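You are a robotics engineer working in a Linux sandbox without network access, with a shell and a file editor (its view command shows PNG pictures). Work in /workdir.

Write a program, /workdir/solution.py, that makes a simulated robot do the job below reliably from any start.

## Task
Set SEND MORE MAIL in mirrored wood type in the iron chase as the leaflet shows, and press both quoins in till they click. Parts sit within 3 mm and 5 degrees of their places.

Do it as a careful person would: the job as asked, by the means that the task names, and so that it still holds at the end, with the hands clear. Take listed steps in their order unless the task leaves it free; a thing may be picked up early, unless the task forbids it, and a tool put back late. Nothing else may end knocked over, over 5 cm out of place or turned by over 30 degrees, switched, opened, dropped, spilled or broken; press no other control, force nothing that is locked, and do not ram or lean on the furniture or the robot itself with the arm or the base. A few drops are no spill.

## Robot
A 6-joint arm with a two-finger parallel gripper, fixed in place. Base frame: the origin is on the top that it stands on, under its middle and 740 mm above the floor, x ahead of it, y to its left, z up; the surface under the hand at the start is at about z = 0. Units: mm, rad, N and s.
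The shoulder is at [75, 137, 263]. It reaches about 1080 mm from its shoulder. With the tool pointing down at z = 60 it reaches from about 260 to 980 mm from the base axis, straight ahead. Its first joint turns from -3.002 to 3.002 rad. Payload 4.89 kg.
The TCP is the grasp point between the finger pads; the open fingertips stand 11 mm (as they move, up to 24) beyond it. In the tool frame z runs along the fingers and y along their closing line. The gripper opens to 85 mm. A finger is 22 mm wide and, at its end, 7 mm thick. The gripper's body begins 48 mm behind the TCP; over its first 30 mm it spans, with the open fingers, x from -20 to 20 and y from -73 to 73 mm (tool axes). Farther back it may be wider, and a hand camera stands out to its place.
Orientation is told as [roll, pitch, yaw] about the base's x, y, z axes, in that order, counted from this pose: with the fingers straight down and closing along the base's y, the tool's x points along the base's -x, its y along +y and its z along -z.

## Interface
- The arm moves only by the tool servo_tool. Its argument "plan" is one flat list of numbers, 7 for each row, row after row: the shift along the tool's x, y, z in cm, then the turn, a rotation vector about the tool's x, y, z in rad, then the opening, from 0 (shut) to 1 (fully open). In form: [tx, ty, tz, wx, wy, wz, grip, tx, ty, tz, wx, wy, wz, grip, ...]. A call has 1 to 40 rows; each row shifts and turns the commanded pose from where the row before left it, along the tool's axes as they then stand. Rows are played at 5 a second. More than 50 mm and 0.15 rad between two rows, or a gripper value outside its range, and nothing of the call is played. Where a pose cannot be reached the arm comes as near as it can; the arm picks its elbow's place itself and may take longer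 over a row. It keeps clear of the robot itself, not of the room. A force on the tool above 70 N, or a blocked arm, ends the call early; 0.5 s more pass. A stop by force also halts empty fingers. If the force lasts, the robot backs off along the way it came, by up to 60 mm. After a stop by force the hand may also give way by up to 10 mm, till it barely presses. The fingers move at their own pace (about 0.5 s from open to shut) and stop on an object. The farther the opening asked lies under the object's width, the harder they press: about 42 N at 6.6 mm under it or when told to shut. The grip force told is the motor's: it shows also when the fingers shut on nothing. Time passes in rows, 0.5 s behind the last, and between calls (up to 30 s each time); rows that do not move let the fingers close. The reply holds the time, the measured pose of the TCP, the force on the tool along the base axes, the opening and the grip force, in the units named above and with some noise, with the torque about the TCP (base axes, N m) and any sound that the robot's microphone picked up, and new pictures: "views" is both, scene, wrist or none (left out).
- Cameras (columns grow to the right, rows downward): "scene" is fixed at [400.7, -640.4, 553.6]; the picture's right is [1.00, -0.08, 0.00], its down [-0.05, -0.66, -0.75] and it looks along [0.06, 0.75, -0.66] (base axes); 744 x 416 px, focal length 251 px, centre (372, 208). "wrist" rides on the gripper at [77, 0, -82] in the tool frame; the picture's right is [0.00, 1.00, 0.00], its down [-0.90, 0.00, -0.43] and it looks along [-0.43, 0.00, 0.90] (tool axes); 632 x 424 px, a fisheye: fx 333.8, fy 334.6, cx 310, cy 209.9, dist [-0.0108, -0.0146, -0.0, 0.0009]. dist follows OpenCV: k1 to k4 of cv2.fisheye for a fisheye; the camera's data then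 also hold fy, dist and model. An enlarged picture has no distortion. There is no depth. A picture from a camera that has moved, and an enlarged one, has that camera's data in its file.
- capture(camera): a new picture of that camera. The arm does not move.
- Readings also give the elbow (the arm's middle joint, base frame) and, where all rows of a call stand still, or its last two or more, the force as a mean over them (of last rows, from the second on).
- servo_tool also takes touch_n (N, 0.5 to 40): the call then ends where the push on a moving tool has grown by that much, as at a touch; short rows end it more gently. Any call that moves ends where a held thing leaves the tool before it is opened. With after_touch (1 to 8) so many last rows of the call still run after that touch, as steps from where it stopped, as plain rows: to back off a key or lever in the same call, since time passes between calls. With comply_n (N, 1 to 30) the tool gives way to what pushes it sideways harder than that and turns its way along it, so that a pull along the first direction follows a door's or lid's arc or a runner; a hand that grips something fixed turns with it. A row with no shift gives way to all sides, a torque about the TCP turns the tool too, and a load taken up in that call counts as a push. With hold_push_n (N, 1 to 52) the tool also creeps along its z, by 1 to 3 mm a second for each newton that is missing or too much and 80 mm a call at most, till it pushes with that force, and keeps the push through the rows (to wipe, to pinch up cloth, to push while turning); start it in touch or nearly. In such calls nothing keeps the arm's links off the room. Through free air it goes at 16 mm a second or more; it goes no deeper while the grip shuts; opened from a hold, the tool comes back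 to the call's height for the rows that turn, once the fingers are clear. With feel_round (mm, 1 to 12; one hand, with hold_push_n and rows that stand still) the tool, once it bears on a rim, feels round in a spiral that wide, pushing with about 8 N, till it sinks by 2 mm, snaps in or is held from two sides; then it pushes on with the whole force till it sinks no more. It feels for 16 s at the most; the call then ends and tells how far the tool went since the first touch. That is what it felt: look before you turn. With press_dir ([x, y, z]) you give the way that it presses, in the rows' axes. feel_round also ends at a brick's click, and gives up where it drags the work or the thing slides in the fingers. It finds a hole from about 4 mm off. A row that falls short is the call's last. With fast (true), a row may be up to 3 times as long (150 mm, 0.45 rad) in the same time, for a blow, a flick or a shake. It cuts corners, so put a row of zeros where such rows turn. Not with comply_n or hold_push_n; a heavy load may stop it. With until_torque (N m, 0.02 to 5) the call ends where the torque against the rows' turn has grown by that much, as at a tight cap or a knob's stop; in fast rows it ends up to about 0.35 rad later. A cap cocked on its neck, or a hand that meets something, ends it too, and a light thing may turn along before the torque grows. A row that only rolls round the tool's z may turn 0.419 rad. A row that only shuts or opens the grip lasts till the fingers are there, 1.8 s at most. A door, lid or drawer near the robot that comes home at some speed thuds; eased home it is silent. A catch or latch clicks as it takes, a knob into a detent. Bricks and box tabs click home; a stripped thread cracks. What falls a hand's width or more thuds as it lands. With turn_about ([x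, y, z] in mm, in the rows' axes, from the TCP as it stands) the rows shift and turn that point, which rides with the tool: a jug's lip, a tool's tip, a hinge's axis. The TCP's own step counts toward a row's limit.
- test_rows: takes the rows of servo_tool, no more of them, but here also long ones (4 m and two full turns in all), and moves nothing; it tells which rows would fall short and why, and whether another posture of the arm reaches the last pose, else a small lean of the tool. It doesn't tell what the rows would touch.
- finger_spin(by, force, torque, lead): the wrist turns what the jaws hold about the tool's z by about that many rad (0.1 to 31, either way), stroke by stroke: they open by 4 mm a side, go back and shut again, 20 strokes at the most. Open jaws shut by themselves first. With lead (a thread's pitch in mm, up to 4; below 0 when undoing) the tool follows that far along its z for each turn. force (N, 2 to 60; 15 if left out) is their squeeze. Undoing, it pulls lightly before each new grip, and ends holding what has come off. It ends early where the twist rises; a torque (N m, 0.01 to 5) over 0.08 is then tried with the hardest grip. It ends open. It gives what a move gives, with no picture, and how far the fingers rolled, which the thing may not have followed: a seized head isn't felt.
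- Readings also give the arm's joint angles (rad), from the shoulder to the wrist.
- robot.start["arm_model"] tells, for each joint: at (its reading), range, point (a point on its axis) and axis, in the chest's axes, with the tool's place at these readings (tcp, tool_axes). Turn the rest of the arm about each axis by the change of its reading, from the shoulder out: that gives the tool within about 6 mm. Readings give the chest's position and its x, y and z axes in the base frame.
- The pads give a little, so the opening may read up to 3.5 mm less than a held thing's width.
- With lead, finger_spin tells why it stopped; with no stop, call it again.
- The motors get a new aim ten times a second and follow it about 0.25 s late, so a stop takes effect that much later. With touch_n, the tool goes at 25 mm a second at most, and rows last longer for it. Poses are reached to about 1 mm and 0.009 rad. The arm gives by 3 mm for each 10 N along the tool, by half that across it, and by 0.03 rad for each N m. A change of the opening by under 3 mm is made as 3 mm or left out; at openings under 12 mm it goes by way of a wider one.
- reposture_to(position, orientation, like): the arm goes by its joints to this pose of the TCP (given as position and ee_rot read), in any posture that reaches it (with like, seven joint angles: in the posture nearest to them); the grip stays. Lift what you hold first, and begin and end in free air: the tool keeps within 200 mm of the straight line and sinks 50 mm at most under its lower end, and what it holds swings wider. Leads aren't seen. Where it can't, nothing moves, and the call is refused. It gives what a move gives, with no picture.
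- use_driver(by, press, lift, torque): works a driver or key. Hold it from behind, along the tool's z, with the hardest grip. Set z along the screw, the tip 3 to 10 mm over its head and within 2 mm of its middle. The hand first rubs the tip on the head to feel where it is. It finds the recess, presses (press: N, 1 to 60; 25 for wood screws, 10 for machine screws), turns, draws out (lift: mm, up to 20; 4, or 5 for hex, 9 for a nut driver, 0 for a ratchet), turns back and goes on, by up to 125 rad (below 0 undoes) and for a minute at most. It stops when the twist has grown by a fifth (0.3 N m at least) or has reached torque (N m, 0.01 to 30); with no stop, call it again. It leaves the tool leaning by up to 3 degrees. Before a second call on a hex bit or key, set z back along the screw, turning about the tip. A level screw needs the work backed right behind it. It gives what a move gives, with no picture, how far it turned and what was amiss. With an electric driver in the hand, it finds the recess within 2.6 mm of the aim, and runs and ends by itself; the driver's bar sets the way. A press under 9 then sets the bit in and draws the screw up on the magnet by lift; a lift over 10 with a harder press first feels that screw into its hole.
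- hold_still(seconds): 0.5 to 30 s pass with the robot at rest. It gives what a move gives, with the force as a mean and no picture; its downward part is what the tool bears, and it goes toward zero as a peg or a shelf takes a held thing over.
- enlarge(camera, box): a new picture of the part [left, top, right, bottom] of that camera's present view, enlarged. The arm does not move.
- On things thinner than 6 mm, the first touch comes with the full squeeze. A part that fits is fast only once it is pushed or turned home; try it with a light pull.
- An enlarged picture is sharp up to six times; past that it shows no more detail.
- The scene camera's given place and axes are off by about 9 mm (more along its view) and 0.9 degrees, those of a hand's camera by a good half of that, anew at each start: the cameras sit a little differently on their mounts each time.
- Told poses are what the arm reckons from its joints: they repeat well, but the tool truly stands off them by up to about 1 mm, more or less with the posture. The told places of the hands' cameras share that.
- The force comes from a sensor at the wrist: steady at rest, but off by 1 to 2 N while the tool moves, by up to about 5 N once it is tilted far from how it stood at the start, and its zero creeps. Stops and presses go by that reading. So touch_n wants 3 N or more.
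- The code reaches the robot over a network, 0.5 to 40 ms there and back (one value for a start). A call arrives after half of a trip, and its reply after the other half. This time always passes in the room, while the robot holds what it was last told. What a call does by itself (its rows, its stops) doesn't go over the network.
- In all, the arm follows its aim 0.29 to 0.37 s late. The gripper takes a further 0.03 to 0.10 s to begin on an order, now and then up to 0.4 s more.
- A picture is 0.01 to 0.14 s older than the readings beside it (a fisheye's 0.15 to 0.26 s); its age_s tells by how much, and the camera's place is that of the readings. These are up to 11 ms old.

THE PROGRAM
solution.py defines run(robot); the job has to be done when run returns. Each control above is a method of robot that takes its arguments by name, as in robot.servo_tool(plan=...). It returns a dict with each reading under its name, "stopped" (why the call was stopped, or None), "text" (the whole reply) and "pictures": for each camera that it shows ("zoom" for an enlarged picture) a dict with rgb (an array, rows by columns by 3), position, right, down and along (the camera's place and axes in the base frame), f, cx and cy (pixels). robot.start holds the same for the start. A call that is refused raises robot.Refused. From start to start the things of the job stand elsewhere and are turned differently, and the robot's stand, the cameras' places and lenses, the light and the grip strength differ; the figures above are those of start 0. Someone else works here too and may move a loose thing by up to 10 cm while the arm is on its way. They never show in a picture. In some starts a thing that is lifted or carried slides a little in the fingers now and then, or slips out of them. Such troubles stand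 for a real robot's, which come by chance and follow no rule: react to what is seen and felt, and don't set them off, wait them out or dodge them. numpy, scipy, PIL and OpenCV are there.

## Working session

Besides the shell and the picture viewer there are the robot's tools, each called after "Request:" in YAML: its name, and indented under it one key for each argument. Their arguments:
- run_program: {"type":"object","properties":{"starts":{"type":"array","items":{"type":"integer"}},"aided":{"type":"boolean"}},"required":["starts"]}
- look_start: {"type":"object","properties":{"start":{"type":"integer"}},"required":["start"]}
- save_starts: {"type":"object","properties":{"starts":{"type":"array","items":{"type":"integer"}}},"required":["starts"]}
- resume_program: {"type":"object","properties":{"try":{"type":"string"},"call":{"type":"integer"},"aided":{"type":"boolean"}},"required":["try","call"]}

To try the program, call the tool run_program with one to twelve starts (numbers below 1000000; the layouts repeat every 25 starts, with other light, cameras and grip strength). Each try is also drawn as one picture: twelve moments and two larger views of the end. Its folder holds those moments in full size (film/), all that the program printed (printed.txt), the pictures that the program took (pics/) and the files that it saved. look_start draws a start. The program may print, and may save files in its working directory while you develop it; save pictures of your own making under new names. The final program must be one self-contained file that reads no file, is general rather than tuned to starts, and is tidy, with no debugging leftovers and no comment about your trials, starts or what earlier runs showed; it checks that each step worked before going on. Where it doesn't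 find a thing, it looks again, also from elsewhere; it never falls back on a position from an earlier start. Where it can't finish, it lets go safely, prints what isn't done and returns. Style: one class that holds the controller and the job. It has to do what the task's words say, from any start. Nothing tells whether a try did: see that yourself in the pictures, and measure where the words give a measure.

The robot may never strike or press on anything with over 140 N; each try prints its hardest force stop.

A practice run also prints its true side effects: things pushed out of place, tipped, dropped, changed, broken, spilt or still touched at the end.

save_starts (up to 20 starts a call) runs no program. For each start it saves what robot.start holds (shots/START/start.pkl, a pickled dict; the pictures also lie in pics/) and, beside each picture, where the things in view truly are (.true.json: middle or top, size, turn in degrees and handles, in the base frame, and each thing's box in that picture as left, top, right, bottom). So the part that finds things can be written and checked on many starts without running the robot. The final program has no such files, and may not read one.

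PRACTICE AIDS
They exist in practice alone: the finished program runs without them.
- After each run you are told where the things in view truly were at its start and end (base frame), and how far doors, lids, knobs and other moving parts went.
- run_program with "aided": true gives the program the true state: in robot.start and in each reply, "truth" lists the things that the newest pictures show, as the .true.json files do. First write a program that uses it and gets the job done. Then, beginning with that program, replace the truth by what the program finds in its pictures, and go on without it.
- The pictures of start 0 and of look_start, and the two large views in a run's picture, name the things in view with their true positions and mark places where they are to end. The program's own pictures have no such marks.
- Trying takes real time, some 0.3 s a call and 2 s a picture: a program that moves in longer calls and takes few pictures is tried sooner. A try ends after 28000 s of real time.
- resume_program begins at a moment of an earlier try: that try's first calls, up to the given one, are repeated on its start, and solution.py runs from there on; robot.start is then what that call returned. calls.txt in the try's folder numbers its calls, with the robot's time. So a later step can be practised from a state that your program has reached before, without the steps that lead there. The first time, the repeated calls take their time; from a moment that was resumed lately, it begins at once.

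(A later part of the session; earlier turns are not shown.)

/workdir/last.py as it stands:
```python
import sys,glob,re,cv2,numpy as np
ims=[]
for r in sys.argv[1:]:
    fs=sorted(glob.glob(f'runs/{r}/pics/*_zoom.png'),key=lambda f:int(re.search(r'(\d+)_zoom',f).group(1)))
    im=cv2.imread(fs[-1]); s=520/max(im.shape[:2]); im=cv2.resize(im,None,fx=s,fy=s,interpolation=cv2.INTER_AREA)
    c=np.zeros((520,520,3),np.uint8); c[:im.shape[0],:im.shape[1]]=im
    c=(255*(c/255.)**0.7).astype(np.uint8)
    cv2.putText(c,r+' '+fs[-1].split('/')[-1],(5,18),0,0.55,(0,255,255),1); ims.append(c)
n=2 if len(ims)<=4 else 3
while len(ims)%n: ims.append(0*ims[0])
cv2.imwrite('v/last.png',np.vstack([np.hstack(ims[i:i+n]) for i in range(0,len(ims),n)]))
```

Request:
run_program:
  starts: [21,22,23,24]

```text
start 21: the program ran to its end; ended at 1671 s after 903 calls; force stops 0; side effects: none; picture: runs/058_start21/film.png
truly, at the start (base frame, mm): side furniture strip middle [933.0, -216.0, 8.0], turned 28.0 degrees; letter s block middle [594.0, -259.0, 12.0], turned 93.0 degrees; letter e block middle [509.0, -260.0, 12.0], turned -23.0 degrees; letter n block middle [546.0, -512.0, 12.0], turned -28.0 degrees; letter d block middle [662.0, -224.0, 12.0], turned -153.0 degrees; thin reglet strip middle [1074.0, -167.0, 4.0], turned -106.0 degrees; letter m block middle [540.0, -361.0, 12.0], turned 174.0 degrees; letter o block middle [809.0, -266.0, 12.0], turned -120.0 degrees; letter r block middle [878.0, -391.0, 12.0], turned 98.0 degrees; letter e block middle [682.0, -307.0, 12.0], turned 70.0 degrees; thin reglet strip middle [897.0, 165.0, 4.0], turned 71.0 degrees; letter m block middle [789.0, -405.0, 12.0], turned -130.0 degrees; letter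 a block middle [468.0, -342.0, 12.0], turned 157.0 degrees; letter i block middle [861.0, -233.0, 12.0], turned -157.0 degrees; letter l block middle [643.0, -510.0, 12.0], turned -112.0 degrees; blank spacer middle [972.0, 100.0, 8.0], turned -35.0 degrees
truly, at the end (base frame, mm): side furniture strip middle [707.0, -109.0, 14.0], turned -135.0 degrees; letter s block middle [749.0, 4.0, 18.0], turned 45.0 degrees; letter e block middle [731.0, -14.0, 18.0], turned 45.0 degrees; letter n block middle [711.0, -33.0, 18.0], turned 45.0 degrees; letter d block middle [689.0, -56.0, 18.0], turned 45.0 degrees; thin reglet strip middle [771.0, -80.0, 14.0], turned 45.0 degrees; letter m block middle [782.0, -34.0, 18.0], turned 45.0 degrees; letter o block middle [759.0, -57.0, 18.0], turned -135.0 degrees; letter r block middle [740.0, -76.0, 18.0], turned 45.0 degrees; letter e block middle [722.0, -94.0, 18.0], turned 45.0 degrees; thin reglet strip middle [736.0, -44.0, 14.0], turned 45.0 degrees; letter m block middle [817.0, -70.0, 18.0], turned 45.0 degrees; letter a block middle [794.0, -93.0, 18.0], turned 45.0 degrees; letter i block middle [779.0, -108.0, 18.0], turned -135.0 degrees; letter l block middle [767.0, -121.0, 18.0], turned 45.0 degrees; blank spacer middle [754.0, -133.0, 14.0], turned 45.0 degrees
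The forme is set, and both quoins have clicked home.

start 22: the program ran to its end; ended at 1344 s after 759 calls; force stops 0; side effects: none; picture: runs/058_start22/film.png
truly, at the start (base frame, mm): side furniture strip middle [778.0, 116.0, 8.0], turned -159.0 degrees; letter s block middle [337.0, -146.0, 12.0], turned -165.0 degrees; letter e block middle [444.0, -263.0, 12.0], turned 177.0 degrees; letter n block middle [686.0, -216.0, 12.0], turned -6.0 degrees; letter d block middle [691.0, -312.0, 12.0], turned -33.0 degrees; thin reglet strip middle [858.0, -78.0, 4.0], turned 25.0 degrees; letter m block middle [415.0, -166.0, 12.0], turned -99.0 degrees; letter o block middle [305.0, -14.0, 12.0], turned 163.0 degrees; letter r block middle [536.0, -214.0, 12.0], turned 10.0 degrees; letter e block middle [586.0, -371.0, 12.0], turned 30.0 degrees; thin reglet strip middle [1046.0, 208.0, 4.0], turned -61.0 degrees; letter m block middle [302.0, -191.0, 12.0], turned -140.0 degrees; letter a block middle [736.0, -103.0, 12.0], turned 33.0 degrees; letter i block middle [430.0, -347.0, 12.0], turned 28.0 degrees; letter l block middle [465.0, -59.0, 12.0], turned 100.0 degrees; blank spacer middle [937.0, 254.0, 8.0], turned -134.0 degrees
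truly, at the end (base frame, mm): side furniture strip middle [601.0, -3.0, 14.0], turned -135.0 degrees; letter s block middle [643.0, 110.0, 18.0], turned 45.0 degrees; letter e block middle [625.0, 92.0, 18.0], turned 45.0 degrees; letter n block middle [605.0, 72.0, 18.0], turned 45.0 degrees; letter d block middle [583.0, 50.0, 18.0], turned 45.0 degrees; thin reglet strip middle [665.0, 26.0, 14.0], turned 45.0 degrees; letter m block middle [676.0, 72.0, 18.0], turned 45.0 degrees; letter o block middle [653.0, 49.0, 18.0], turned -135.0 degrees; letter r block middle [633.0, 30.0, 18.0], turned 45.0 degrees; letter e block middle [616.0, 12.0, 18.0], turned 45.0 degrees; thin reglet strip middle [630.0, 62.0, 14.0], turned -135.0 degrees; letter m block middle [711.0, 36.0, 18.0], turned 45.0 degrees; letter a block middle [688.0, 13.0, 18.0], turned 45.0 degrees; letter i block middle [673.0, -2.0, 18.0], turned 45.0 degrees; letter l block middle [661.0, -15.0, 18.0], turned 45.0 degrees; blank spacer middle [648.0, -27.0, 14.0], turned -135.0 degrees
The forme is set, and both quoins have clicked home.

start 23: the program ran to its end; ended at 1257 s after 737 calls; force stops 0; side effects: none; picture: runs/058_start23/film.png
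truly, at the start (base frame, mm): side furniture strip middle [1002.0, -142.0, 8.0], turned -15.0 degrees; letter s block middle [458.0, -327.0, 12.0], turned 43.0 degrees; letter e block middle [323.0, -314.0, 12.0], turned 81.0 degrees; letter n block middle [502.0, -267.0, 12.0], turned -107.0 degrees; letter d block middle [800.0, -233.0, 12.0], turned 78.0 degrees; thin reglet strip middle [882.0, 271.0, 4.0], turned 35.0 degrees; letter m block middle [734.0, -271.0, 12.0], turned -127.0 degrees; letter o block middle [553.0, -389.0, 12.0], turned -129.0 degrees; letter r block middle [610.0, -458.0, 12.0], turned -36.0 degrees; letter e block middle [459.0, -210.0, 12.0], turned -135.0 degrees; thin reglet strip middle [929.0, 246.0, 4.0], turned 52.0 degrees; letter m block middle [687.0, -346.0, 12.0], turned 175.0 degrees; letter a block middle [554.0, -108.0, 12.0], turned 84.0 degrees; letter i block middle [617.0, -115.0, 12.0], turned -49.0 degrees; letter l block middle [571.0, -192.0, 12.0], turned 58.0 degrees; blank spacer middle [1078.0, 211.0, 8.0], turned 16.0 degrees
truly, at the end (base frame, mm): side furniture strip middle [671.0, -74.0, 14.0], turned 45.0 degrees; letter s block middle [713.0, 40.0, 18.0], turned 45.0 degrees; letter e block middle [686.0, -59.0, 18.0], turned 45.0 degrees; letter n block middle [676.0, 2.0, 18.0], turned -135.0 degrees; letter d block middle [653.0, -21.0, 18.0], turned 45.0 degrees; thin reglet strip middle [700.0, -9.0, 14.0], turned -135.0 degrees; letter m block middle [782.0, -35.0, 18.0], turned 45.0 degrees; letter o block middle [724.0, -22.0, 18.0], turned -135.0 degrees; letter r block middle [704.0, -41.0, 18.0], turned 45.0 degrees; letter e block middle [695.0, 21.0, 18.0], turned 45.0 degrees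; thin reglet strip middle [736.0, -45.0, 14.0], turned 45.0 degrees; letter m block middle [746.0, 1.0, 18.0], turned 45.0 degrees; letter a block middle [759.0, -58.0, 18.0], turned 45.0 degrees; letter i block middle [744.0, -73.0, 18.0], turned 45.0 degrees; letter l block middle [731.0, -85.0, 18.0], turned 45.0 degrees; blank spacer middle [719.0, -98.0, 14.0], turned 45.0 degrees
The forme is set, and both quoins have clicked home.

start 24: the program ran to its end; ended at 1437 s after 872 calls; force stops 0; side effects: none; picture: runs/058_start24/film.png
truly, at the start (base frame, mm): side furniture strip middle [922.0, -56.0, 8.0], turned 46.0 degrees; letter s block middle [319.0, -225.0, 12.0], turned 73.0 degrees; letter e block middle [780.0, -123.0, 12.0], turned 61.0 degrees; letter n block middle [457.0, -346.0, 12.0], turned -111.0 degrees; letter d block middle [757.0, -233.0, 12.0], turned -87.0 degrees; thin reglet strip middle [844.0, 328.0, 4.0], turned -159.0 degrees; letter m block middle [330.0, 6.0, 12.0], turned -165.0 degrees; letter o block middle [318.0, -119.0, 12.0], turned -91.0 degrees; letter r block middle [289.0, -285.0, 12.0], turned 132.0 degrees; letter e block middle [795.0, -63.0, 12.0], turned 34.0 degrees; thin reglet strip middle [1072.0, 85.0, 4.0], turned 111.0 degrees; letter m block middle [494.0, -178.0, 12.0], turned 92.0 degrees; letter a block middle [417.0, -272.0, 12.0], turned 168.0 degrees; letter i block middle [650.0, -292.0, 12.0], turned 17.0 degrees; letter l block middle [378.0, -159.0, 12.0], turned -45.0 degrees; blank spacer middle [986.0, 242.0, 8.0], turned -162.0 degrees
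truly, at the end (base frame, mm): side furniture strip middle [601.0, -3.0, 14.0], turned 45.0 degrees; letter s block middle [643.0, 110.0, 18.0], turned 45.0 degrees; letter e block middle [616.0, 12.0, 18.0], turned 45.0 degrees; letter n block middle [605.0, 73.0, 18.0], turned -135.0 degrees; letter d block middle [583.0, 50.0, 18.0], turned 45.0 degrees; thin reglet strip middle [630.0, 62.0, 14.0], turned 45.0 degrees; letter m block middle [676.0, 72.0, 18.0], turned 45.0 degrees; letter o block middle [653.0, 49.0, 18.0], turned -135.0 degrees; letter r block middle [634.0, 30.0, 18.0], turned 45.0 degrees; letter e block middle [625.0, 92.0, 18.0], turned 45.0 degrees; thin reglet strip middle [665.0, 26.0, 14.0], turned -135.0 degrees; letter m block middle [711.0, 36.0, 18.0], turned 45.0 degrees; letter a block middle [688.0, 13.0, 18.0], turned 45.0 degrees; letter i block middle [673.0, -2.0, 18.0], turned 45.0 degrees; letter l block middle [661.0, -14.0, 18.0], turned 45.0 degrees; blank spacer middle [648.0, -27.0, 14.0], turned -135.0 degrees
The forme is set, and both quoins have clicked home.
```

```bash
cd /workdir && cmp solution.py final_v2.py && echo same && python last.py 058_start21 058_start22 058_start23 058_start24
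```

```text
same
```

View /workdir/v/last.png

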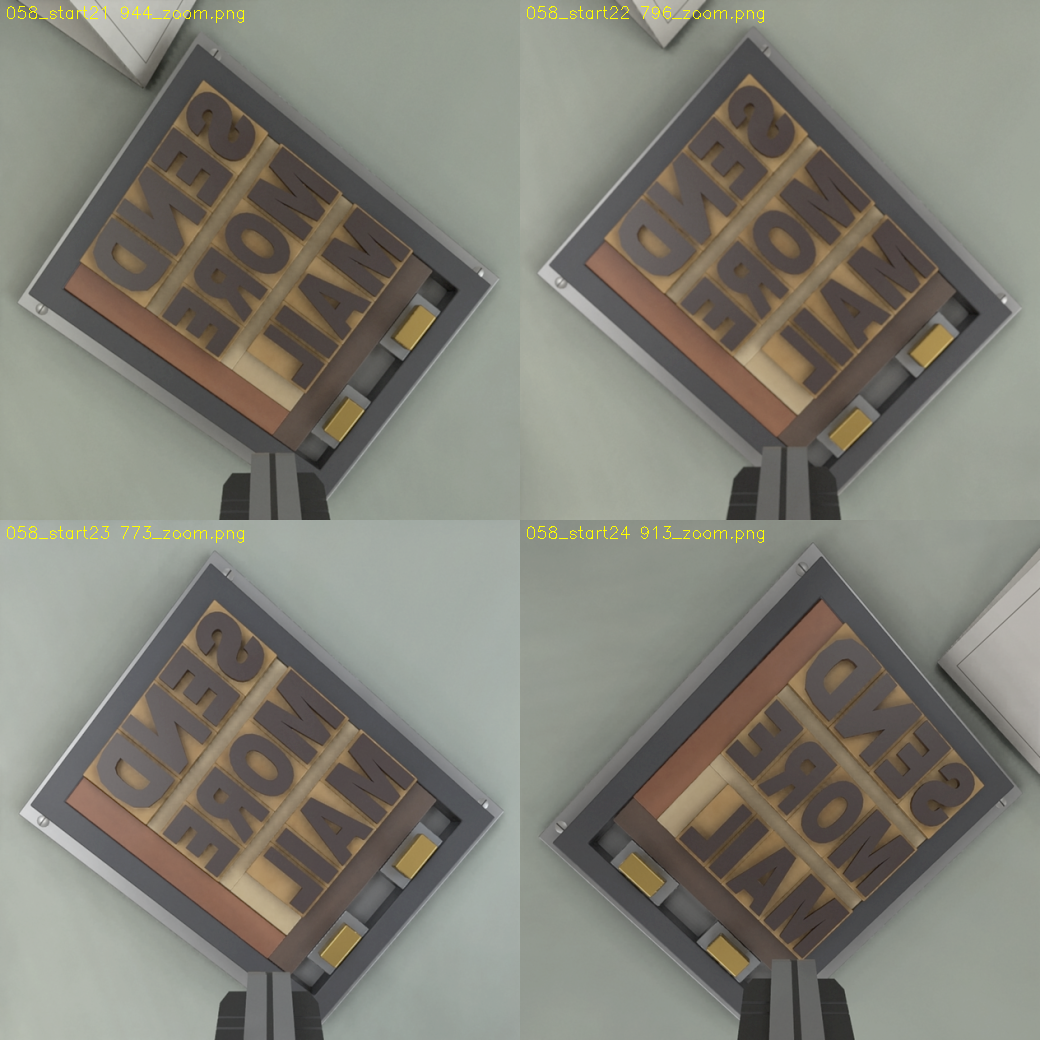

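Request:
run_program:
  starts: [70,87,93,102,108,139]

```text
start 70: the program ran to its end; ended at 1292 s after 791 calls; force stops 1, the hardest at 70 N; side effects: none; picture: runs/059_start70/film.png
truly, at the start (base frame, mm): side furniture strip middle [552.0, -306.0, 8.0], turned 39.0 degrees; letter s block middle [254.0, -817.0, 12.0], turned -168.0 degrees; letter e block middle [596.0, -444.0, 12.0], turned -96.0 degrees; letter n block middle [454.0, -874.0, 12.0], turned 145.0 degrees; letter d block middle [427.0, -611.0, 12.0], turned -44.0 degrees; thin reglet strip middle [461.0, -231.0, 4.0], turned 89.0 degrees; letter m block middle [365.0, -849.0, 12.0], turned -168.0 degrees; letter o block middle [529.0, -744.0, 12.0], turned -79.0 degrees; letter r block middle [314.0, -760.0, 12.0], turned -77.0 degrees; letter e block middle [510.0, -427.0, 12.0], turned -54.0 degrees; thin reglet strip middle [287.0, -241.0, 4.0], turned 115.0 degrees; letter m block middle [309.0, -666.0, 12.0], turned 144.0 degrees; letter a block middle [536.0, -671.0, 12.0], turned 148.0 degrees; letter i block middle [611.0, -762.0, 12.0], turned 83.0 degrees; letter l block middle [380.0, -280.0, 12.0], turned -70.0 degrees; blank spacer middle [391.0, -180.0, 8.0], turned 27.0 degrees
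truly, at the end (base frame, mm): side furniture strip middle [327.0, -527.0, 14.0], turned 90.0 degrees; letter s block middle [277.0, -417.0, 18.0], turned 90.0 degrees; letter e block middle [327.0, -506.0, 18.0], turned 90.0 degrees; letter n block middle [277.0, -471.0, 18.0], turned -90.0 degrees; letter d block middle [277.0, -502.0, 18.0], turned 90.0 degrees; thin reglet strip middle [302.0, -461.0, 14.0], turned 90.0 degrees; letter m block middle [378.0, -421.0, 18.0], turned 90.0 degrees; letter o block middle [327.0, -454.0, 18.0], turned -90.0 degrees; letter r block middle [327.0, -481.0, 18.0], turned 90.0 degrees; letter e block middle [277.0, -443.0, 18.0], turned 90.0 degrees; thin reglet strip middle [352.0, -461.0, 14.0], turned -90.0 degrees; letter m block middle [327.0, -422.0, 18.0], turned 90.0 degrees; letter a block middle [378.0, -454.0, 18.0], turned 90.0 degrees; letter i block middle [378.0, -475.0, 18.0], turned 90.0 degrees; letter l block middle [378.0, -493.0, 18.0], turned 90.0 degrees; blank spacer middle [378.0, -511.0, 14.0], turned 90.0 degrees
The forme is set, and both quoins have clicked home.

start 87: the program ran to its end; ended at 1304 s after 756 calls; force stops 0; side effects: none; picture: runs/059_start87/film.png
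truly, at the start (base frame, mm): side furniture strip middle [956.0, 297.0, 8.0], turned -16.0 degrees; letter s block middle [667.0, -166.0, 12.0], turned 60.0 degrees; letter e block middle [682.0, -272.0, 12.0], turned -150.0 degrees; letter n block middle [603.0, -458.0, 12.0], turned 52.0 degrees; letter d block middle [514.0, -52.0, 12.0], turned 83.0 degrees; thin reglet strip middle [1071.0, 59.0, 4.0], turned 77.0 degrees; letter m block middle [522.0, -195.0, 12.0], turned -1.0 degrees; letter o block middle [319.0, -215.0, 12.0], turned 110.0 degrees; letter r block middle [415.0, -112.0, 12.0], turned -143.0 degrees; letter e block middle [526.0, -462.0, 12.0], turned -94.0 degrees; thin reglet strip middle [797.0, -142.0, 4.0], turned -115.0 degrees; letter m block middle [328.0, -339.0, 12.0], turned 123.0 degrees; letter a block middle [382.0, -174.0, 12.0], turned 65.0 degrees; letter i block middle [400.0, -246.0, 12.0], turned -88.0 degrees; letter l block middle [823.0, 140.0, 12.0], turned 128.0 degrees; blank spacer middle [911.0, 58.0, 8.0], turned 180.0 degrees
truly, at the end (base frame, mm): side furniture strip middle [636.0, -38.0, 14.0], turned 45.0 degrees; letter s block middle [678.0, 75.0, 18.0], turned 45.0 degrees; letter e block middle [660.0, 57.0, 18.0], turned 45.0 degrees; letter n block middle [640.0, 37.0, 18.0], turned 45.0 degrees; letter d block middle [618.0, 15.0, 18.0], turned 45.0 degrees; thin reglet strip middle [665.0, 26.0, 14.0], turned -135.0 degrees; letter m block middle [747.0, 1.0, 18.0], turned 45.0 degrees; letter o block middle [688.0, 14.0, 18.0], turned -135.0 degrees; letter r block middle [669.0, -6.0, 18.0], turned 45.0 degrees; letter e block middle [651.0, -23.0, 18.0], turned 45.0 degrees; thin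 reglet strip middle [701.0, -9.0, 14.0], turned 45.0 degrees; letter m block middle [711.0, 36.0, 18.0], turned 45.0 degrees; letter a block middle [724.0, -22.0, 18.0], turned 45.0 degrees; letter i block middle [708.0, -38.0, 18.0], turned -135.0 degrees; letter l block middle [696.0, -50.0, 18.0], turned 45.0 degrees; blank spacer middle [683.0, -63.0, 14.0], turned -135.0 degrees
The forme is set, and both quoins have clicked home.

start 93: the program ran to its end; ended at 1521 s after 878 calls; force stops 0; side effects: none; picture: runs/059_start93/film.png
truly, at the start (base frame, mm): side furniture strip middle [896.0, 49.0, 8.0], turned 27.0 degrees; letter s block middle [380.0, -419.0, 12.0], turned 144.0 degrees; letter e block middle [474.0, -290.0, 12.0], turned 117.0 degrees; letter n block middle [210.0, -228.0, 12.0], turned 85.0 degrees; letter d block middle [652.0, -460.0, 12.0], turned 170.0 degrees; thin reglet strip middle [1029.0, 156.0, 4.0], turned -83.0 degrees; letter m block middle [329.0, -242.0, 12.0], turned -8.0 degrees; letter o block middle [633.0, -354.0, 12.0], turned 53.0 degrees; letter r block middle [419.0, -238.0, 12.0], turned -156.0 degrees; letter e block middle [526.0, -217.0, 12.0], turned 131.0 degrees; thin reglet strip middle [866.0, -140.0, 4.0], turned 178.0 degrees; letter m block middle [798.0, -211.0, 12.0], turned -96.0 degrees; letter a block middle [570.0, -316.0, 12.0], turned 72.0 degrees; letter i block middle [495.0, -505.0, 12.0], turned -59.0 degrees; letter l block middle [461.0, -181.0, 12.0], turned 94.0 degrees; blank spacer middle [964.0, 79.0, 8.0], turned 164.0 degrees
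truly, at the end (base frame, mm): side furniture strip middle [636.0, -109.0, 14.0], turned 45.0 degrees; letter s block middle [678.0, 4.0, 18.0], turned 45.0 degrees; letter e block middle [651.0, -94.0, 18.0], turned 45.0 degrees; letter n block middle [640.0, -34.0, 18.0], turned -135.0 degrees; letter d block middle [618.0, -56.0, 18.0], turned 45.0 degrees; thin reglet strip middle [665.0, -45.0, 14.0], turned -135.0 degrees; letter m block middle [711.0, -34.0, 18.0], turned 45.0 degrees; letter o block middle [688.0, -57.0, 18.0], turned 45.0 degrees; letter r block middle [669.0, -77.0, 18.0], turned 45.0 degrees; letter e block middle [660.0, -14.0, 18.0], turned 45.0 degrees; thin reglet strip middle [701.0, -80.0, 14.0], turned -135.0 degrees; letter m block middle [747.0, -70.0, 18.0], turned 45.0 degrees; letter a block middle [724.0, -93.0, 18.0], turned 45.0 degrees; letter i block middle [708.0, -108.0, 18.0], turned 45.0 degrees; letter l block middle [696.0, -121.0, 18.0], turned 45.0 degrees; blank spacer middle [683.0, -133.0, 14.0], turned -135.0 degrees
The forme is set, and both quoins have clicked home.

start 102: the program ran to its end; ended at 1275 s after 760 calls; force stops 0; side effects: none; picture: runs/059_start102/film.png
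truly, at the start (base frame, mm): side furniture strip middle [1000.0, 212.0, 8.0], turned -144.0 degrees; letter s block middle [644.0, -404.0, 12.0], turned -175.0 degrees; letter e block middle [912.0, -259.0, 12.0], turned -135.0 degrees; letter n block middle [440.0, -180.0, 12.0], turned 27.0 degrees; letter d block middle [455.0, -370.0, 12.0], turned 84.0 degrees; thin reglet strip middle [1007.0, 32.0, 4.0], turned 49.0 degrees; letter m block middle [599.0, -313.0, 12.0], turned 140.0 degrees; letter o block middle [839.0, -380.0, 12.0], turned 67.0 degrees; letter r block middle [660.0, -480.0, 12.0], turned 96.0 degrees; letter e block middle [501.0, -225.0, 12.0], turned 137.0 degrees; thin reglet strip middle [949.0, -158.0, 4.0], turned 127.0 degrees; letter m block middle [692.0, -235.0, 12.0], turned -115.0 degrees; letter a block middle [622.0, -183.0, 12.0], turned 132.0 degrees; letter i block middle [874.0, -188.0, 12.0], turned 165.0 degrees; letter l block middle [529.0, -275.0, 12.0], turned -163.0 degrees; blank spacer middle [940.0, -63.0, 8.0], turned -159.0 degrees
truly, at the end (base frame, mm): side furniture strip middle [707.0, -109.0, 14.0], turned -135.0 degrees; letter s block middle [749.0, 4.0, 18.0], turned 45.0 degrees; letter e block middle [722.0, -94.0, 18.0], turned 45.0 degrees; letter n block middle [711.0, -33.0, 18.0], turned 45.0 degrees; letter d block middle [689.0, -56.0, 18.0], turned 45.0 degrees; thin reglet strip middle [736.0, -44.0, 14.0], turned 45.0 degrees; letter m block middle [782.0, -34.0, 18.0], turned 45.0 degrees; letter o block middle [759.0, -57.0, 18.0], turned 45.0 degrees; letter r block middle [740.0, -76.0, 18.0], turned 45.0 degrees; letter e block middle [731.0, -14.0, 18.0], turned 45.0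 degrees; thin reglet strip middle [772.0, -80.0, 14.0], turned 45.0 degrees; letter m block middle [817.0, -70.0, 18.0], turned 45.0 degrees; letter a block middle [794.0, -93.0, 18.0], turned 45.0 degrees; letter i block middle [779.0, -108.0, 18.0], turned -135.0 degrees; letter l block middle [767.0, -120.0, 18.0], turned 45.0 degrees; blank spacer middle [754.0, -133.0, 14.0], turned -135.0 degrees
The forme is set, and both quoins have clicked home.

start 108: the program ran to its end; ended at 1761 s after 1004 calls; force stops 0; side effects: none; picture: runs/059_start108/film.png
truly, at the start (base frame, mm): side furniture strip middle [1061.0, -62.0, 8.0], turned -2.0 degrees; letter s block middle [414.0, -406.0, 12.0], turned 158.0 degrees; letter e block middle [487.0, -462.0, 12.0], turned 112.0 degrees; letter n block middle [523.0, -147.0, 12.0], turned 65.0 degrees; letter d block middle [294.0, -190.0, 12.0], turned 8.0 degrees; thin reglet strip middle [976.0, 78.0, 4.0], turned 167.0 degrees; letter m block middle [575.0, -218.0, 12.0], turned 9.0 degrees; letter o block middle [660.0, -257.0, 12.0], turned -141.0 degrees; letter r block middle [531.0, -346.0, 12.0], turned 151.0 degrees; letter e block middle [900.0, -199.0, 12.0], turned 156.0 degrees; thin reglet strip middle [895.0, -3.0, 4.0], turned 49.0 degrees; letter m block middle [782.0, -423.0, 12.0], turned 1.0 degrees; letter a block middle [780.0, -291.0, 12.0], turned -142.0 degrees; letter i block middle [594.0, -388.0, 12.0], turned -96.0 degrees; letter l block middle [445.0, -326.0, 12.0], turned 59.0 degrees; blank spacer middle [772.0, 211.0, 8.0], turned 77.0 degrees
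truly, at the end (base frame, mm): side furniture strip middle [636.0, -109.0, 14.0], turned 45.0 degrees; letter s block middle [678.0, 4.0, 18.0], turned 45.0 degrees; letter e block middle [660.0, -14.0, 18.0], turned 45.0 degrees; letter n block middle [640.0, -34.0, 18.0], turned 45.0 degrees; letter d block middle [618.0, -56.0, 18.0], turned 45.0 degrees; thin reglet strip middle [665.0, -45.0, 14.0], turned -135.0 degrees; letter m block middle [747.0, -70.0, 18.0], turned 45.0 degrees; letter o block middle [688.0, -57.0, 18.0], turned -135.0 degrees; letter r block middle [669.0, -76.0, 18.0], turned 45.0 degrees; letter e block middle [651.0, -94.0, 18.0], turned 45.0 degrees; thin reglet strip middle [701.0, -80.0, 14.0], turned 45.0 degrees; letter m block middle [711.0, -34.0, 18.0], turned 45.0 degrees; letter a block middle [724.0, -93.0, 18.0], turned 45.0 degrees; letter i block middle [708.0, -108.0, 18.0], turned -135.0 degrees; letter l block middle [696.0, -121.0, 18.0], turned 45.0 degrees; blank spacer middle [683.0, -133.0, 14.0], turned 45.0 degrees
The forme is set, and both quoins have clicked home.

start 139: the program ran to its end; ended at 1323 s after 773 calls; force stops 0; side effects: none; picture: runs/059_start139/film.png
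truly, at the start (base frame, mm): side furniture strip middle [543.0, -509.0, 8.0], turned -76.0 degrees; letter s block middle [391.0, -890.0, 12.0], turned 168.0 degrees; letter e block middle [254.0, -642.0, 12.0], turned -172.0 degrees; letter n block middle [307.0, -838.0, 12.0], turned 121.0 degrees; letter d block middle [382.0, -601.0, 12.0], turned 25.0 degrees; thin reglet strip middle [507.0, -237.0, 4.0], turned -136.0 degrees; letter m block middle [372.0, -735.0, 12.0], turned 15.0 degrees; letter o block middle [411.0, -663.0, 12.0], turned -69.0 degrees; letter r block middle [127.0, -823.0, 12.0], turned 114.0 degrees; letter e block middle [543.0, -759.0, 12.0], turned -132.0 degrees; thin reglet strip middle [364.0, -99.0, 4.0], turned -121.0 degrees; letter m block middle [190.0, -742.0, 12.0], turned 19.0 degrees; letter a block middle [386.0, -825.0, 12.0], turned 121.0 degrees; letter i block middle [467.0, -640.0, 12.0], turned 9.0 degrees; letter l block middle [312.0, -604.0, 12.0], turned -159.0 degrees; blank spacer middle [263.0, -322.0, 8.0], turned 67.0 degrees
truly, at the end (base frame, mm): side furniture strip middle [327.0, -527.0, 14.0], turned -90.0 degrees; letter s block middle [277.0, -417.0, 18.0], turned 90.0 degrees; letter e block middle [277.0, -443.0, 18.0], turned 90.0 degrees; letter n block middle [277.0, -471.0, 18.0], turned 90.0 degrees; letter d block middle [277.0, -502.0, 18.0], turned 90.0 degrees; thin reglet strip middle [352.0, -461.0, 14.0], turned -90.0 degrees; letter m block middle [378.0, -421.0, 18.0], turned 90.0 degrees; letter o block middle [327.0, -453.0, 18.0], turned -90.0 degrees; letter r block middle [327.0, -481.0, 18.0], turned 90.0 degrees; letter e block middle [327.0, -506.0, 18.0], turned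 90.0 degrees; thin reglet strip middle [302.0, -461.0, 14.0], turned 90.0 degrees; letter m block middle [327.0, -421.0, 18.0], turned 90.0 degrees; letter a block middle [378.0, -454.0, 18.0], turned 90.0 degrees; letter i block middle [378.0, -475.0, 18.0], turned 90.0 degrees; letter l block middle [378.0, -493.0, 18.0], turned 90.0 degrees; blank spacer middle [378.0, -511.0, 14.0], turned 90.0 degrees
The forme is set, and both quoins have clicked home.
```

```bash
cd /workdir && cmp solution.py final_v2.py && echo same && python last.py 059_start70 059_start87 059_start93 059_start102 059_start108 059_start139; ls runs/059_start70; grep -n -i "stop\|force" runs/059_start70/calls.txt | head -20; head -5 runs/059_start70/calls.txt
```

```text
same
calls.txt
film
film.png
pics
printed.txt
solution.py
1 1.1 s servo_tool
2 6.9 s servo_tool
3 7.0 s capture
4 13.7 s servo_tool
5 13.7 s capture
```

View /workdir/v/last.png

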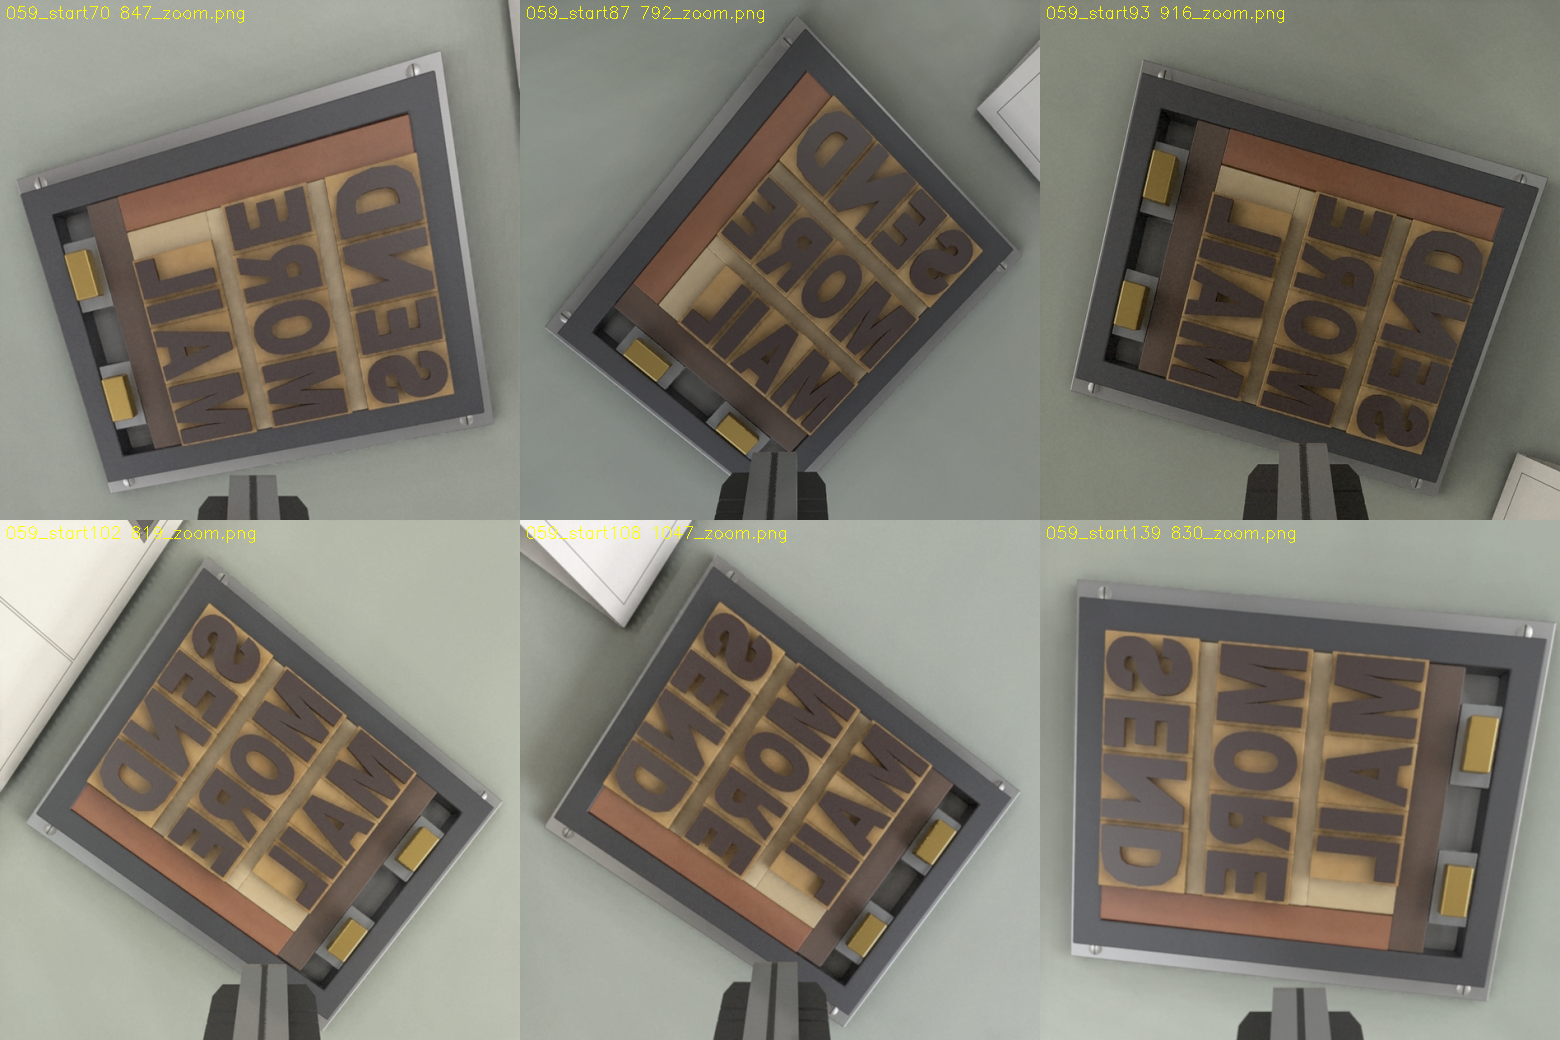

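```bash
cd /workdir && cat src/60_set.py 2>/dev/null | sed -n 1,330p
```

```text
    # ------------------------------------------------------------------ setting parts in the chase

    def hold_at(self, x, y, bottom, axes):
        """Where the hand has to be for the held part to be above a place in the chase."""
        return self.in_chase(x, y, bottom + self.held.kind.half[2]) - axes @ self.held.centre

    def push(self, x, start, end, tips, astride=False):
        """Pushes towards the chase's head with the shut fingers' back, or with the sides of the spread ones.

        Fingers that come down on the part itself draw it along by its top instead.
        Returns where the leading face met resistance, or None.
        """
        along, choices = self.chase.axes[:, 1], []
        self.opening, lead = (60.0, PAD_HALF_WIDTH) if astride else (0.0, FINGERTIP)
        position = self.in_chase(x, start - lead, tips + tip_reach(self.opening))
        above = position + (TYPE_TOP + 8 - tips) * UP
        for sign in (1, -1):
            axes = tool_axes(sign * self.chase.axes[:, int(astride)])
            places = np.array([position, above, position + 30 * UP + (end - start) * along])
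            room = self.slack(places, np.tile(axes, (3, 1, 1))).clip(max=[0, 4, 4]).sum()
            roll = abs(posture(position, axes).angles[3] - posture(self.position, self.axes).angles[3])
            choices.append((room - 0.3 * roll, axes))
        self.travel(above, max(choices, key=lambda choice: choice[0])[1])
        met = None
        if self.move(position, step=4.0, touch_n=4.0):
            self.move(self.position - UP)
            self.move(self.position + 12 * along, step=4.0, touch_n=6.0)
        else:
            if self.move(self.position + (end - start) * along, step=2.0, touch_n=4.0):
                met = start + dot(self.measured()[0] - position, along)
            self.move(self.position - 3 * along)
        self.move(np.r_[self.position[:2], above[2]])
        return met

    def push_up(self, slot):
        """Pushes a part towards the chase's head. Returns how far short of its slot it was felt to stop, or None."""
        kind = slot.kind
        x, y, _ = self.local(self.forme[slot.number].centre)
        bump = (FINGER - FINGERTIP) * bool(kind.face)       # type stands high enough to meet the finger's thick part
        start = max(y - kind.half[1] - bump - 3.5, 2 * FINGERTIP + 2 - INNER[1])
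        home = slot.centre[1] - kind.half[1] - bump
        if kind.name == "reglet":
            met = self.push(x, start, home + 7, BED + 2, astride=True)
        else:
            limit = INNER[0] - PAD_HALF_WIDTH - 2.5
            met = self.push(np.clip(x + setting_way(kind).tips[0], -limit, limit), start, home + 7, RIM - 4.7)
        return None if met is None else home - met

    def nudge(self, slot, x, y=0.0):
        """Slides a part in the chase with the fingertips on its top."""
        part, shift = self.forme[slot.number], self.chase.axes @ [x, y, 0]
        pose = self.dragging_pose(part, self.fingertip_poses(part), shift)
        if pose is not None:
            self.drag(pose, shift)

    def set_in_line(self, slot, axes):
        """Lowers the held part at the foot of the chase, and stands it short of its slot against its neighbour."""
        x, y = slot.centre[0] - 6, slot.centre[1] - setting_way(slot.kind).short
        self.carry(self.hold_at(x, min(y, -43.0), TYPE_TOP + 12, axes), axes)
        self.move(self.position - (TYPE_TOP + 7 - BED) * UP, step=5.0, touch_n=3.0) or self.touch(-8 * UP)
        self.check_held()
        if self.local(self.held_part().centre)[2] > slot.centre[2] + 8:
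            raise RuntimeError(f"the {slot.kind.name} does not go down to the bed")
        self.move(self.position + 1.5 * UP)
        short = y - self.local(self.held_part().centre)[1]
        if short > 1 and self.move(self.position + short * self.chase.axes[:, 1], step=5.0, touch_n=5.0):
            self.check_held()
            raise RuntimeError(f"something is in the way of the {slot.kind.name}")
        self.touch(14 * self.chase.axes[:, 0])
        return self.release(5)

    def set_in_gap(self, slot, axes):
        """Lowers the held part into its gap as far as the fingers can go, feeling for the way, and lets it down."""
        way, name = setting_way(slot.kind), slot.kind.name
        x, y = slot.centre[0], slot.centre[1] - way.short
        tips = way.tips[2] + slot.kind.half[2]
        depth = max(RIM + 1.5 - tips, BED + 4)
        self.carry(self.hold_at(x, y, TYPE_TOP + 12, axes), axes)
        for aside in (0, -1, 1, -2, 2, -3, 3):
            place = (x, y + aside) if name == "quoin" else (x + aside, y)
            self.move(self.hold_at(*place, TYPE_TOP + 8, self.axes))
            self.move(self.hold_at(*place, TYPE_TOP + 2 if name == "side strip" else RIM + 4, self.axes))
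            self.move(self.hold_at(*place, depth, self.axes), step=2.0, touch_n=3.0)
            self.check_held()
            if self.local(self.held_part().centre)[2] - slot.kind.half[2] < depth + 5:
                return self.release(4)
            self.move(self.position + 8 * UP)
        raise RuntimeError(f"the {name} does not go into its gap")

    def in_slot(self, slot):
        return Record(kind=slot.kind, centre=self.in_chase(*slot.centre), axes=self.chase.axes)

    def offset(self, part, slot):
        """How far a part is off its slot, along and across the lines."""
        return (self.local(part.centre) - slot.centre)[:2]

    def is_boxed_in(self, slot):
        """Whether other parts are set between a slot and the chase's foot, or it lies at the foot itself."""
        return slot.kind.name == "quoin" or any(
            SLOTS[number].centre[1] < slot.centre[1] - slot.kind.half[1]
            and abs(SLOTS[number].centre[0] - slot.centre[0]) < SLOTS[number].kind.half[0] + slot.kind.half[0] - 1
            for number in self.forme)

    def misplacement(self, part, slot):
        """How badly a part sits: aside, short of its slot, or askew, as far as there is room for that."""
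        x, y = self.offset(part, slot)
        askew = abs(yaw_of(self.chase.axes.T @ part.axes)) / 0.03
        return abs(x) if self.is_boxed_in(slot) else max(abs(x), -y - 0.5, askew)

    def inspect(self, slot):
        """Looks at a slot from above. Returns the part that is there, or None."""
        expected = self.in_slot(slot)
        distance = 120 + 1.2 * slot.kind.radius
        near = expected.centre + (distance - 82) * UP - 55 * self.axes[:, 0], self.axes
        suits = self.axes[2, 2] < -0.99 and self.slack(*stack([near]))[0] > 5
        if not self.travel_to_any([near] if suits else self.vantages(expected.centre, distance + 30)):
            raise RuntimeError("there is no place to look into the chase from")
        view = self.zoom(points_of(expected), 20)
        canvas = self.forme_canvas(view, expected.centre + 8 * UP, 2 * slot.kind.radius + 60)
        found = refine_lying(canvas, expected, reach=3.2, tops_only=True)
        self.on_inspect(view, canvas, expected, found)
        return found if is_there(found) else None

    def forme_canvas(self, view, centre, size):
        """A canvas of the forme, in which wood that lies low is shaded and tinged by the type round it."""
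        canvas = make_canvas(view, centre, size, FINE_STEP, self.chase.axes @ spin(0.3))
        canvas.matches["pale"] = np.maximum(canvas.matches["pale"], canvas.matches["wood"].clip(max=0.6))
        canvas.matches["red"] = np.maximum(canvas.matches["red"], canvas.matches["dark"].clip(max=0.0))
        return canvas

    def on_inspect(self, *arguments):
        pass

    def settle(self, slot, short=None):
        """Makes sure that a part sits in its slot, and nudges it there. One that stays far off counts as astray."""
        for tolerance in (1.6, 2.0, 2.5, FAR_OFF):
            part = self.inspect(slot)
            if part is None:
                break
            self.forme[slot.number] = part
            if max(self.misplacement(part, slot), short or 0.0) < tolerance:
                return
            x = self.offset(part, slot)[0]
            if abs(x) >= tolerance:
                self.nudge(slot, -x - np.sign(x) * (slot.kind.name != "quoin"))
            if not self.is_boxed_in(slot):
                short = self.push_up(slot)
        self.unset(slot, "does not sit in its slot")

    def unset(self, slot, reason):
        """Gives up on a part where it sits, so that it is looked at anew and set again."""
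        self.lose(Record(**vars(self.forme.pop(slot.number)), stuck=True), reason)

    def settle_by_touch(self, slot):
        """Like settle(), for the foot strip, which is hard to see on the dark bed."""
        self.forme[slot.number] = self.in_slot(slot)
        for _ in range(5):
            short = self.push_up(slot)
            if short is not None and abs(short) < 2.6:
                return
        self.unset(slot, "does not lie against the type")

    def seat(self, slot):
        """Brings a part that stands on the bed short of its slot home."""
        if slot.kind.name == "foot strip":
            self.settle_by_touch(slot)
        else:
            self.settle(slot, None if self.is_boxed_in(slot) else self.push_up(slot))

    def set_part(self, slot):
        """Sets the held part in its slot."""
        name, axes, clicks = slot.kind.name, self.held.grip.end[1], self.clicks
        part = self.set_in_gap(slot, axes) if name == "quoin" or "strip" in name else self.set_in_line(slot, axes)
        self.forme[slot.number] = resting(part.kind, levelled(part.axes), part.centre, self.table + BED)
        self.move(np.r_[self.position[:2], self.table + TYPE_TOP + 12 + tip_reach(0)], step=10.0)
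        self.seat(slot)
        if name == "quoin" and self.clicks > clicks:
            self.locked.add(slot.number)

    def doubtful_slots(self):
        """Looks over all that is set. Returns the slots whose parts seem to be out of place."""
        if not self.travel_to_any(self.vantages(self.in_chase(0, 0, RIM), 270)):
            raise RuntimeError("there is no place to look at the forme from")
        view = self.zoom(self.in_chase(0, 0, RIM) + corners(np.r_[INNER, 5]) @ self.chase.axes.T, 12)
        canvas, doubtful = self.forme_canvas(view, self.in_chase(0, 0, RIM), 270), []
        for slot in [SLOTS[number] for number in sorted(self.forme) if SLOTS[number].kind.name != "foot strip"]:
            found = refine_lying(canvas, self.in_slot(slot), tops_only=True)
            self.on_check(view, slot, found)
            x, y = self.offset(found, slot)
            if not is_there(found) or abs(x) > 2.4 or y < -FAR_OFF and not self.is_boxed_in(slot):
                doubtful.append(slot)
        return doubtful

    def tidy_forme(self):
        for slot in self.doubtful_slots():
            self.settle(slot)

    def confirm_forme(self):
        """Looks at the locked forme, and touches it no more."""
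        for slot in self.doubtful_slots():
            part = self.inspect(slot)
            if part is None or self.misplacement(part, slot) > 3.0:
                raise RuntimeError(f"the {slot.kind.name} seems to be out of place in the locked forme")

    def on_check(self, *arguments):
        pass

    def press_quoin(self, slot):
        """Presses a quoin straight down, harder and harder, till it clicks. One that does not is set anew."""
        quoin = self.forme[slot.number]
        pose = self.dragging_pose(quoin, self.fingertip_poses(quoin), np.zeros(3))
        if pose is None:
            raise RuntimeError("a quoin cannot be reached")
        self.opening = 0.0
        self.travel(pose[0] + way_out(pose[1]), pose[1])
        self.move(pose[0] + 9 * UP)
        self.rest(2)
        clicks, zero, depth = self.clicks, np.array(self.reading["ft_force"]), 0.0
        self.touch(-11 * UP)
        while self.clicks == clicks and self.reading["ft_force"][2] - zero[2] < PRESS_FORCE and depth < 40:
            self.move(self.position + 0.15 * (self.reading["ft_force"] - zero) * [1, 1, 0] - 1.8 * UP)
            depth += 1.8
        self.move(self.position + depth * UP + way_out(self.axes), step=10.0)
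        if self.clicks == clicks:
            self.unset(slot, "did not click")
        self.locked.add(slot.number)

    # ------------------------------------------------------------------ the job

    def advance(self, slot):
        """Takes the next step towards filling a slot."""
        parts = [part for part in self.loose if part.kind is slot.kind]
        if self.held is not None:
            self.lay_down(*(self.landing(self.held, self.held.grip) or self.held.origin))
        elif self.lost is not None:
            lost, self.lost = self.lost, None
            near = lost.kind is slot.kind and np.abs(self.offset(lost, slot)).max() < 30 and not hasattr(lost, "stuck")
            if self.is_missing(lost.kind) and not (near and self.fell_into_line(slot)):
                self.look_for(lost.kind, lost.centre)
        elif not parts:
            self.check_surplus()
            if self.is_missing(slot.kind) and not self.fell_into_line(slot):
                self.look_for(slot.kind, self.chase.centre)
        else:
            self.bring_on(parts[-1], slot)

    def bring_on(self, part, slot):
        """Sets a loose part, or brings it to where and how it has to lie for that."""
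        self.attempts += 1
        grip = self.choose_grip(part) if self.attempts % 4 else None      # three vain attempts call for a change
        if grip is None and self.is_in_line(part, slot):
            self.forget(part)
            self.forme[slot.number] = part
            self.seat(slot)
        elif grip is None:
            self.drag_free(part)
        elif not self.pick(part, grip):
            return
        elif grip.landing is None:
            self.set_part(slot)
        else:
            self.lay_down(*grip.landing)

    def is_in_line(self, part, slot):
        """Whether a loose part stands on the bed so that it can be pushed into its slot."""
        x, y, z = self.local(part.centre) - slot.centre
        turned = min(np.linalg.norm(turn_vector(self.chase.axes.T @ part.axes @ alike)) for alike in part.kind.alike)
        return not is_askew(part) and turned < 0.25 and abs(x) < 16 and -40 < y < 4 and z < 2

    def fell_into_line(self, slot):
        """Seats a part that turns out to stand on the bed in line with its slot. Returns whether there is one."""
        found = self.inspect(slot)
        if found is None or found.quality < 0.55 or not self.is_in_line(found, slot) or not self.lies_flat(found):
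            return False
        self.forme[slot.number] = found
        self.seat(slot)
        return True

    def lies_flat(self, part):
        """Feels on both halves of a part whether it is there, and no higher than it should be."""
        poses, axis = self.fingertip_poses(part), part.kind.half.argmax()
        if not len(poses.spots):
            return False
        self.opening = 0.0
        for side in (0.4, -0.4):
            best = np.argmin(poses.effort + np.abs(poses.spots @ part.axes[:, axis] - side * part.kind.half[axis]))
            self.travel(poses.positions[best] + way_out(poses.axes[best]), poses.axes[best])
            self.move(poses.positions[best] + 9 * UP, step=5.0, touch_n=3.0) or self.touch(-14 * UP)
            height = self.measured()[0][2] - poses.positions[best][2]
            self.move(self.position + way_out(self.axes))
            if not -2.0 < height < 2.8:
                return False
        return True

    def get_clear(self):
        """Lifts the hand out of whatever it is among, and takes note if it has lost its part."""
        self.rest(3)
        try:
            self.check_held()
        except RuntimeError:
            pass
        for _ in range(4):
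            if self.slack(self.position[None], self.axes[None])[0] > 8 or self.position[2] > self.table + 130:
                break
            self.move(self.position + 20 * (UP if self.held else unit(UP - self.axes[:, 2])), step=10.0)

    def persist(self, step, *arguments, times=3):
        """Does a step, and begins it anew after a mishap."""
        for attempt in range(1, times + 1):
            try:
                return step(*arguments)
            except Exception as trouble:
                self.on_trouble(trouble)
                self.get_clear()
                if attempt == times:
                    raise

    def on_trouble(self, trouble):
        pass

    def fill(self, slot):
        """Fetches a part for a slot, turns it upright if need be, and sets it."""
        for _ in range(8):
            if slot.number in self.forme:
                return
            self.advance(slot)
        if slot.number not in self.forme:
            raise RuntimeError(f"the {slot.kind.name} could not be set")
```

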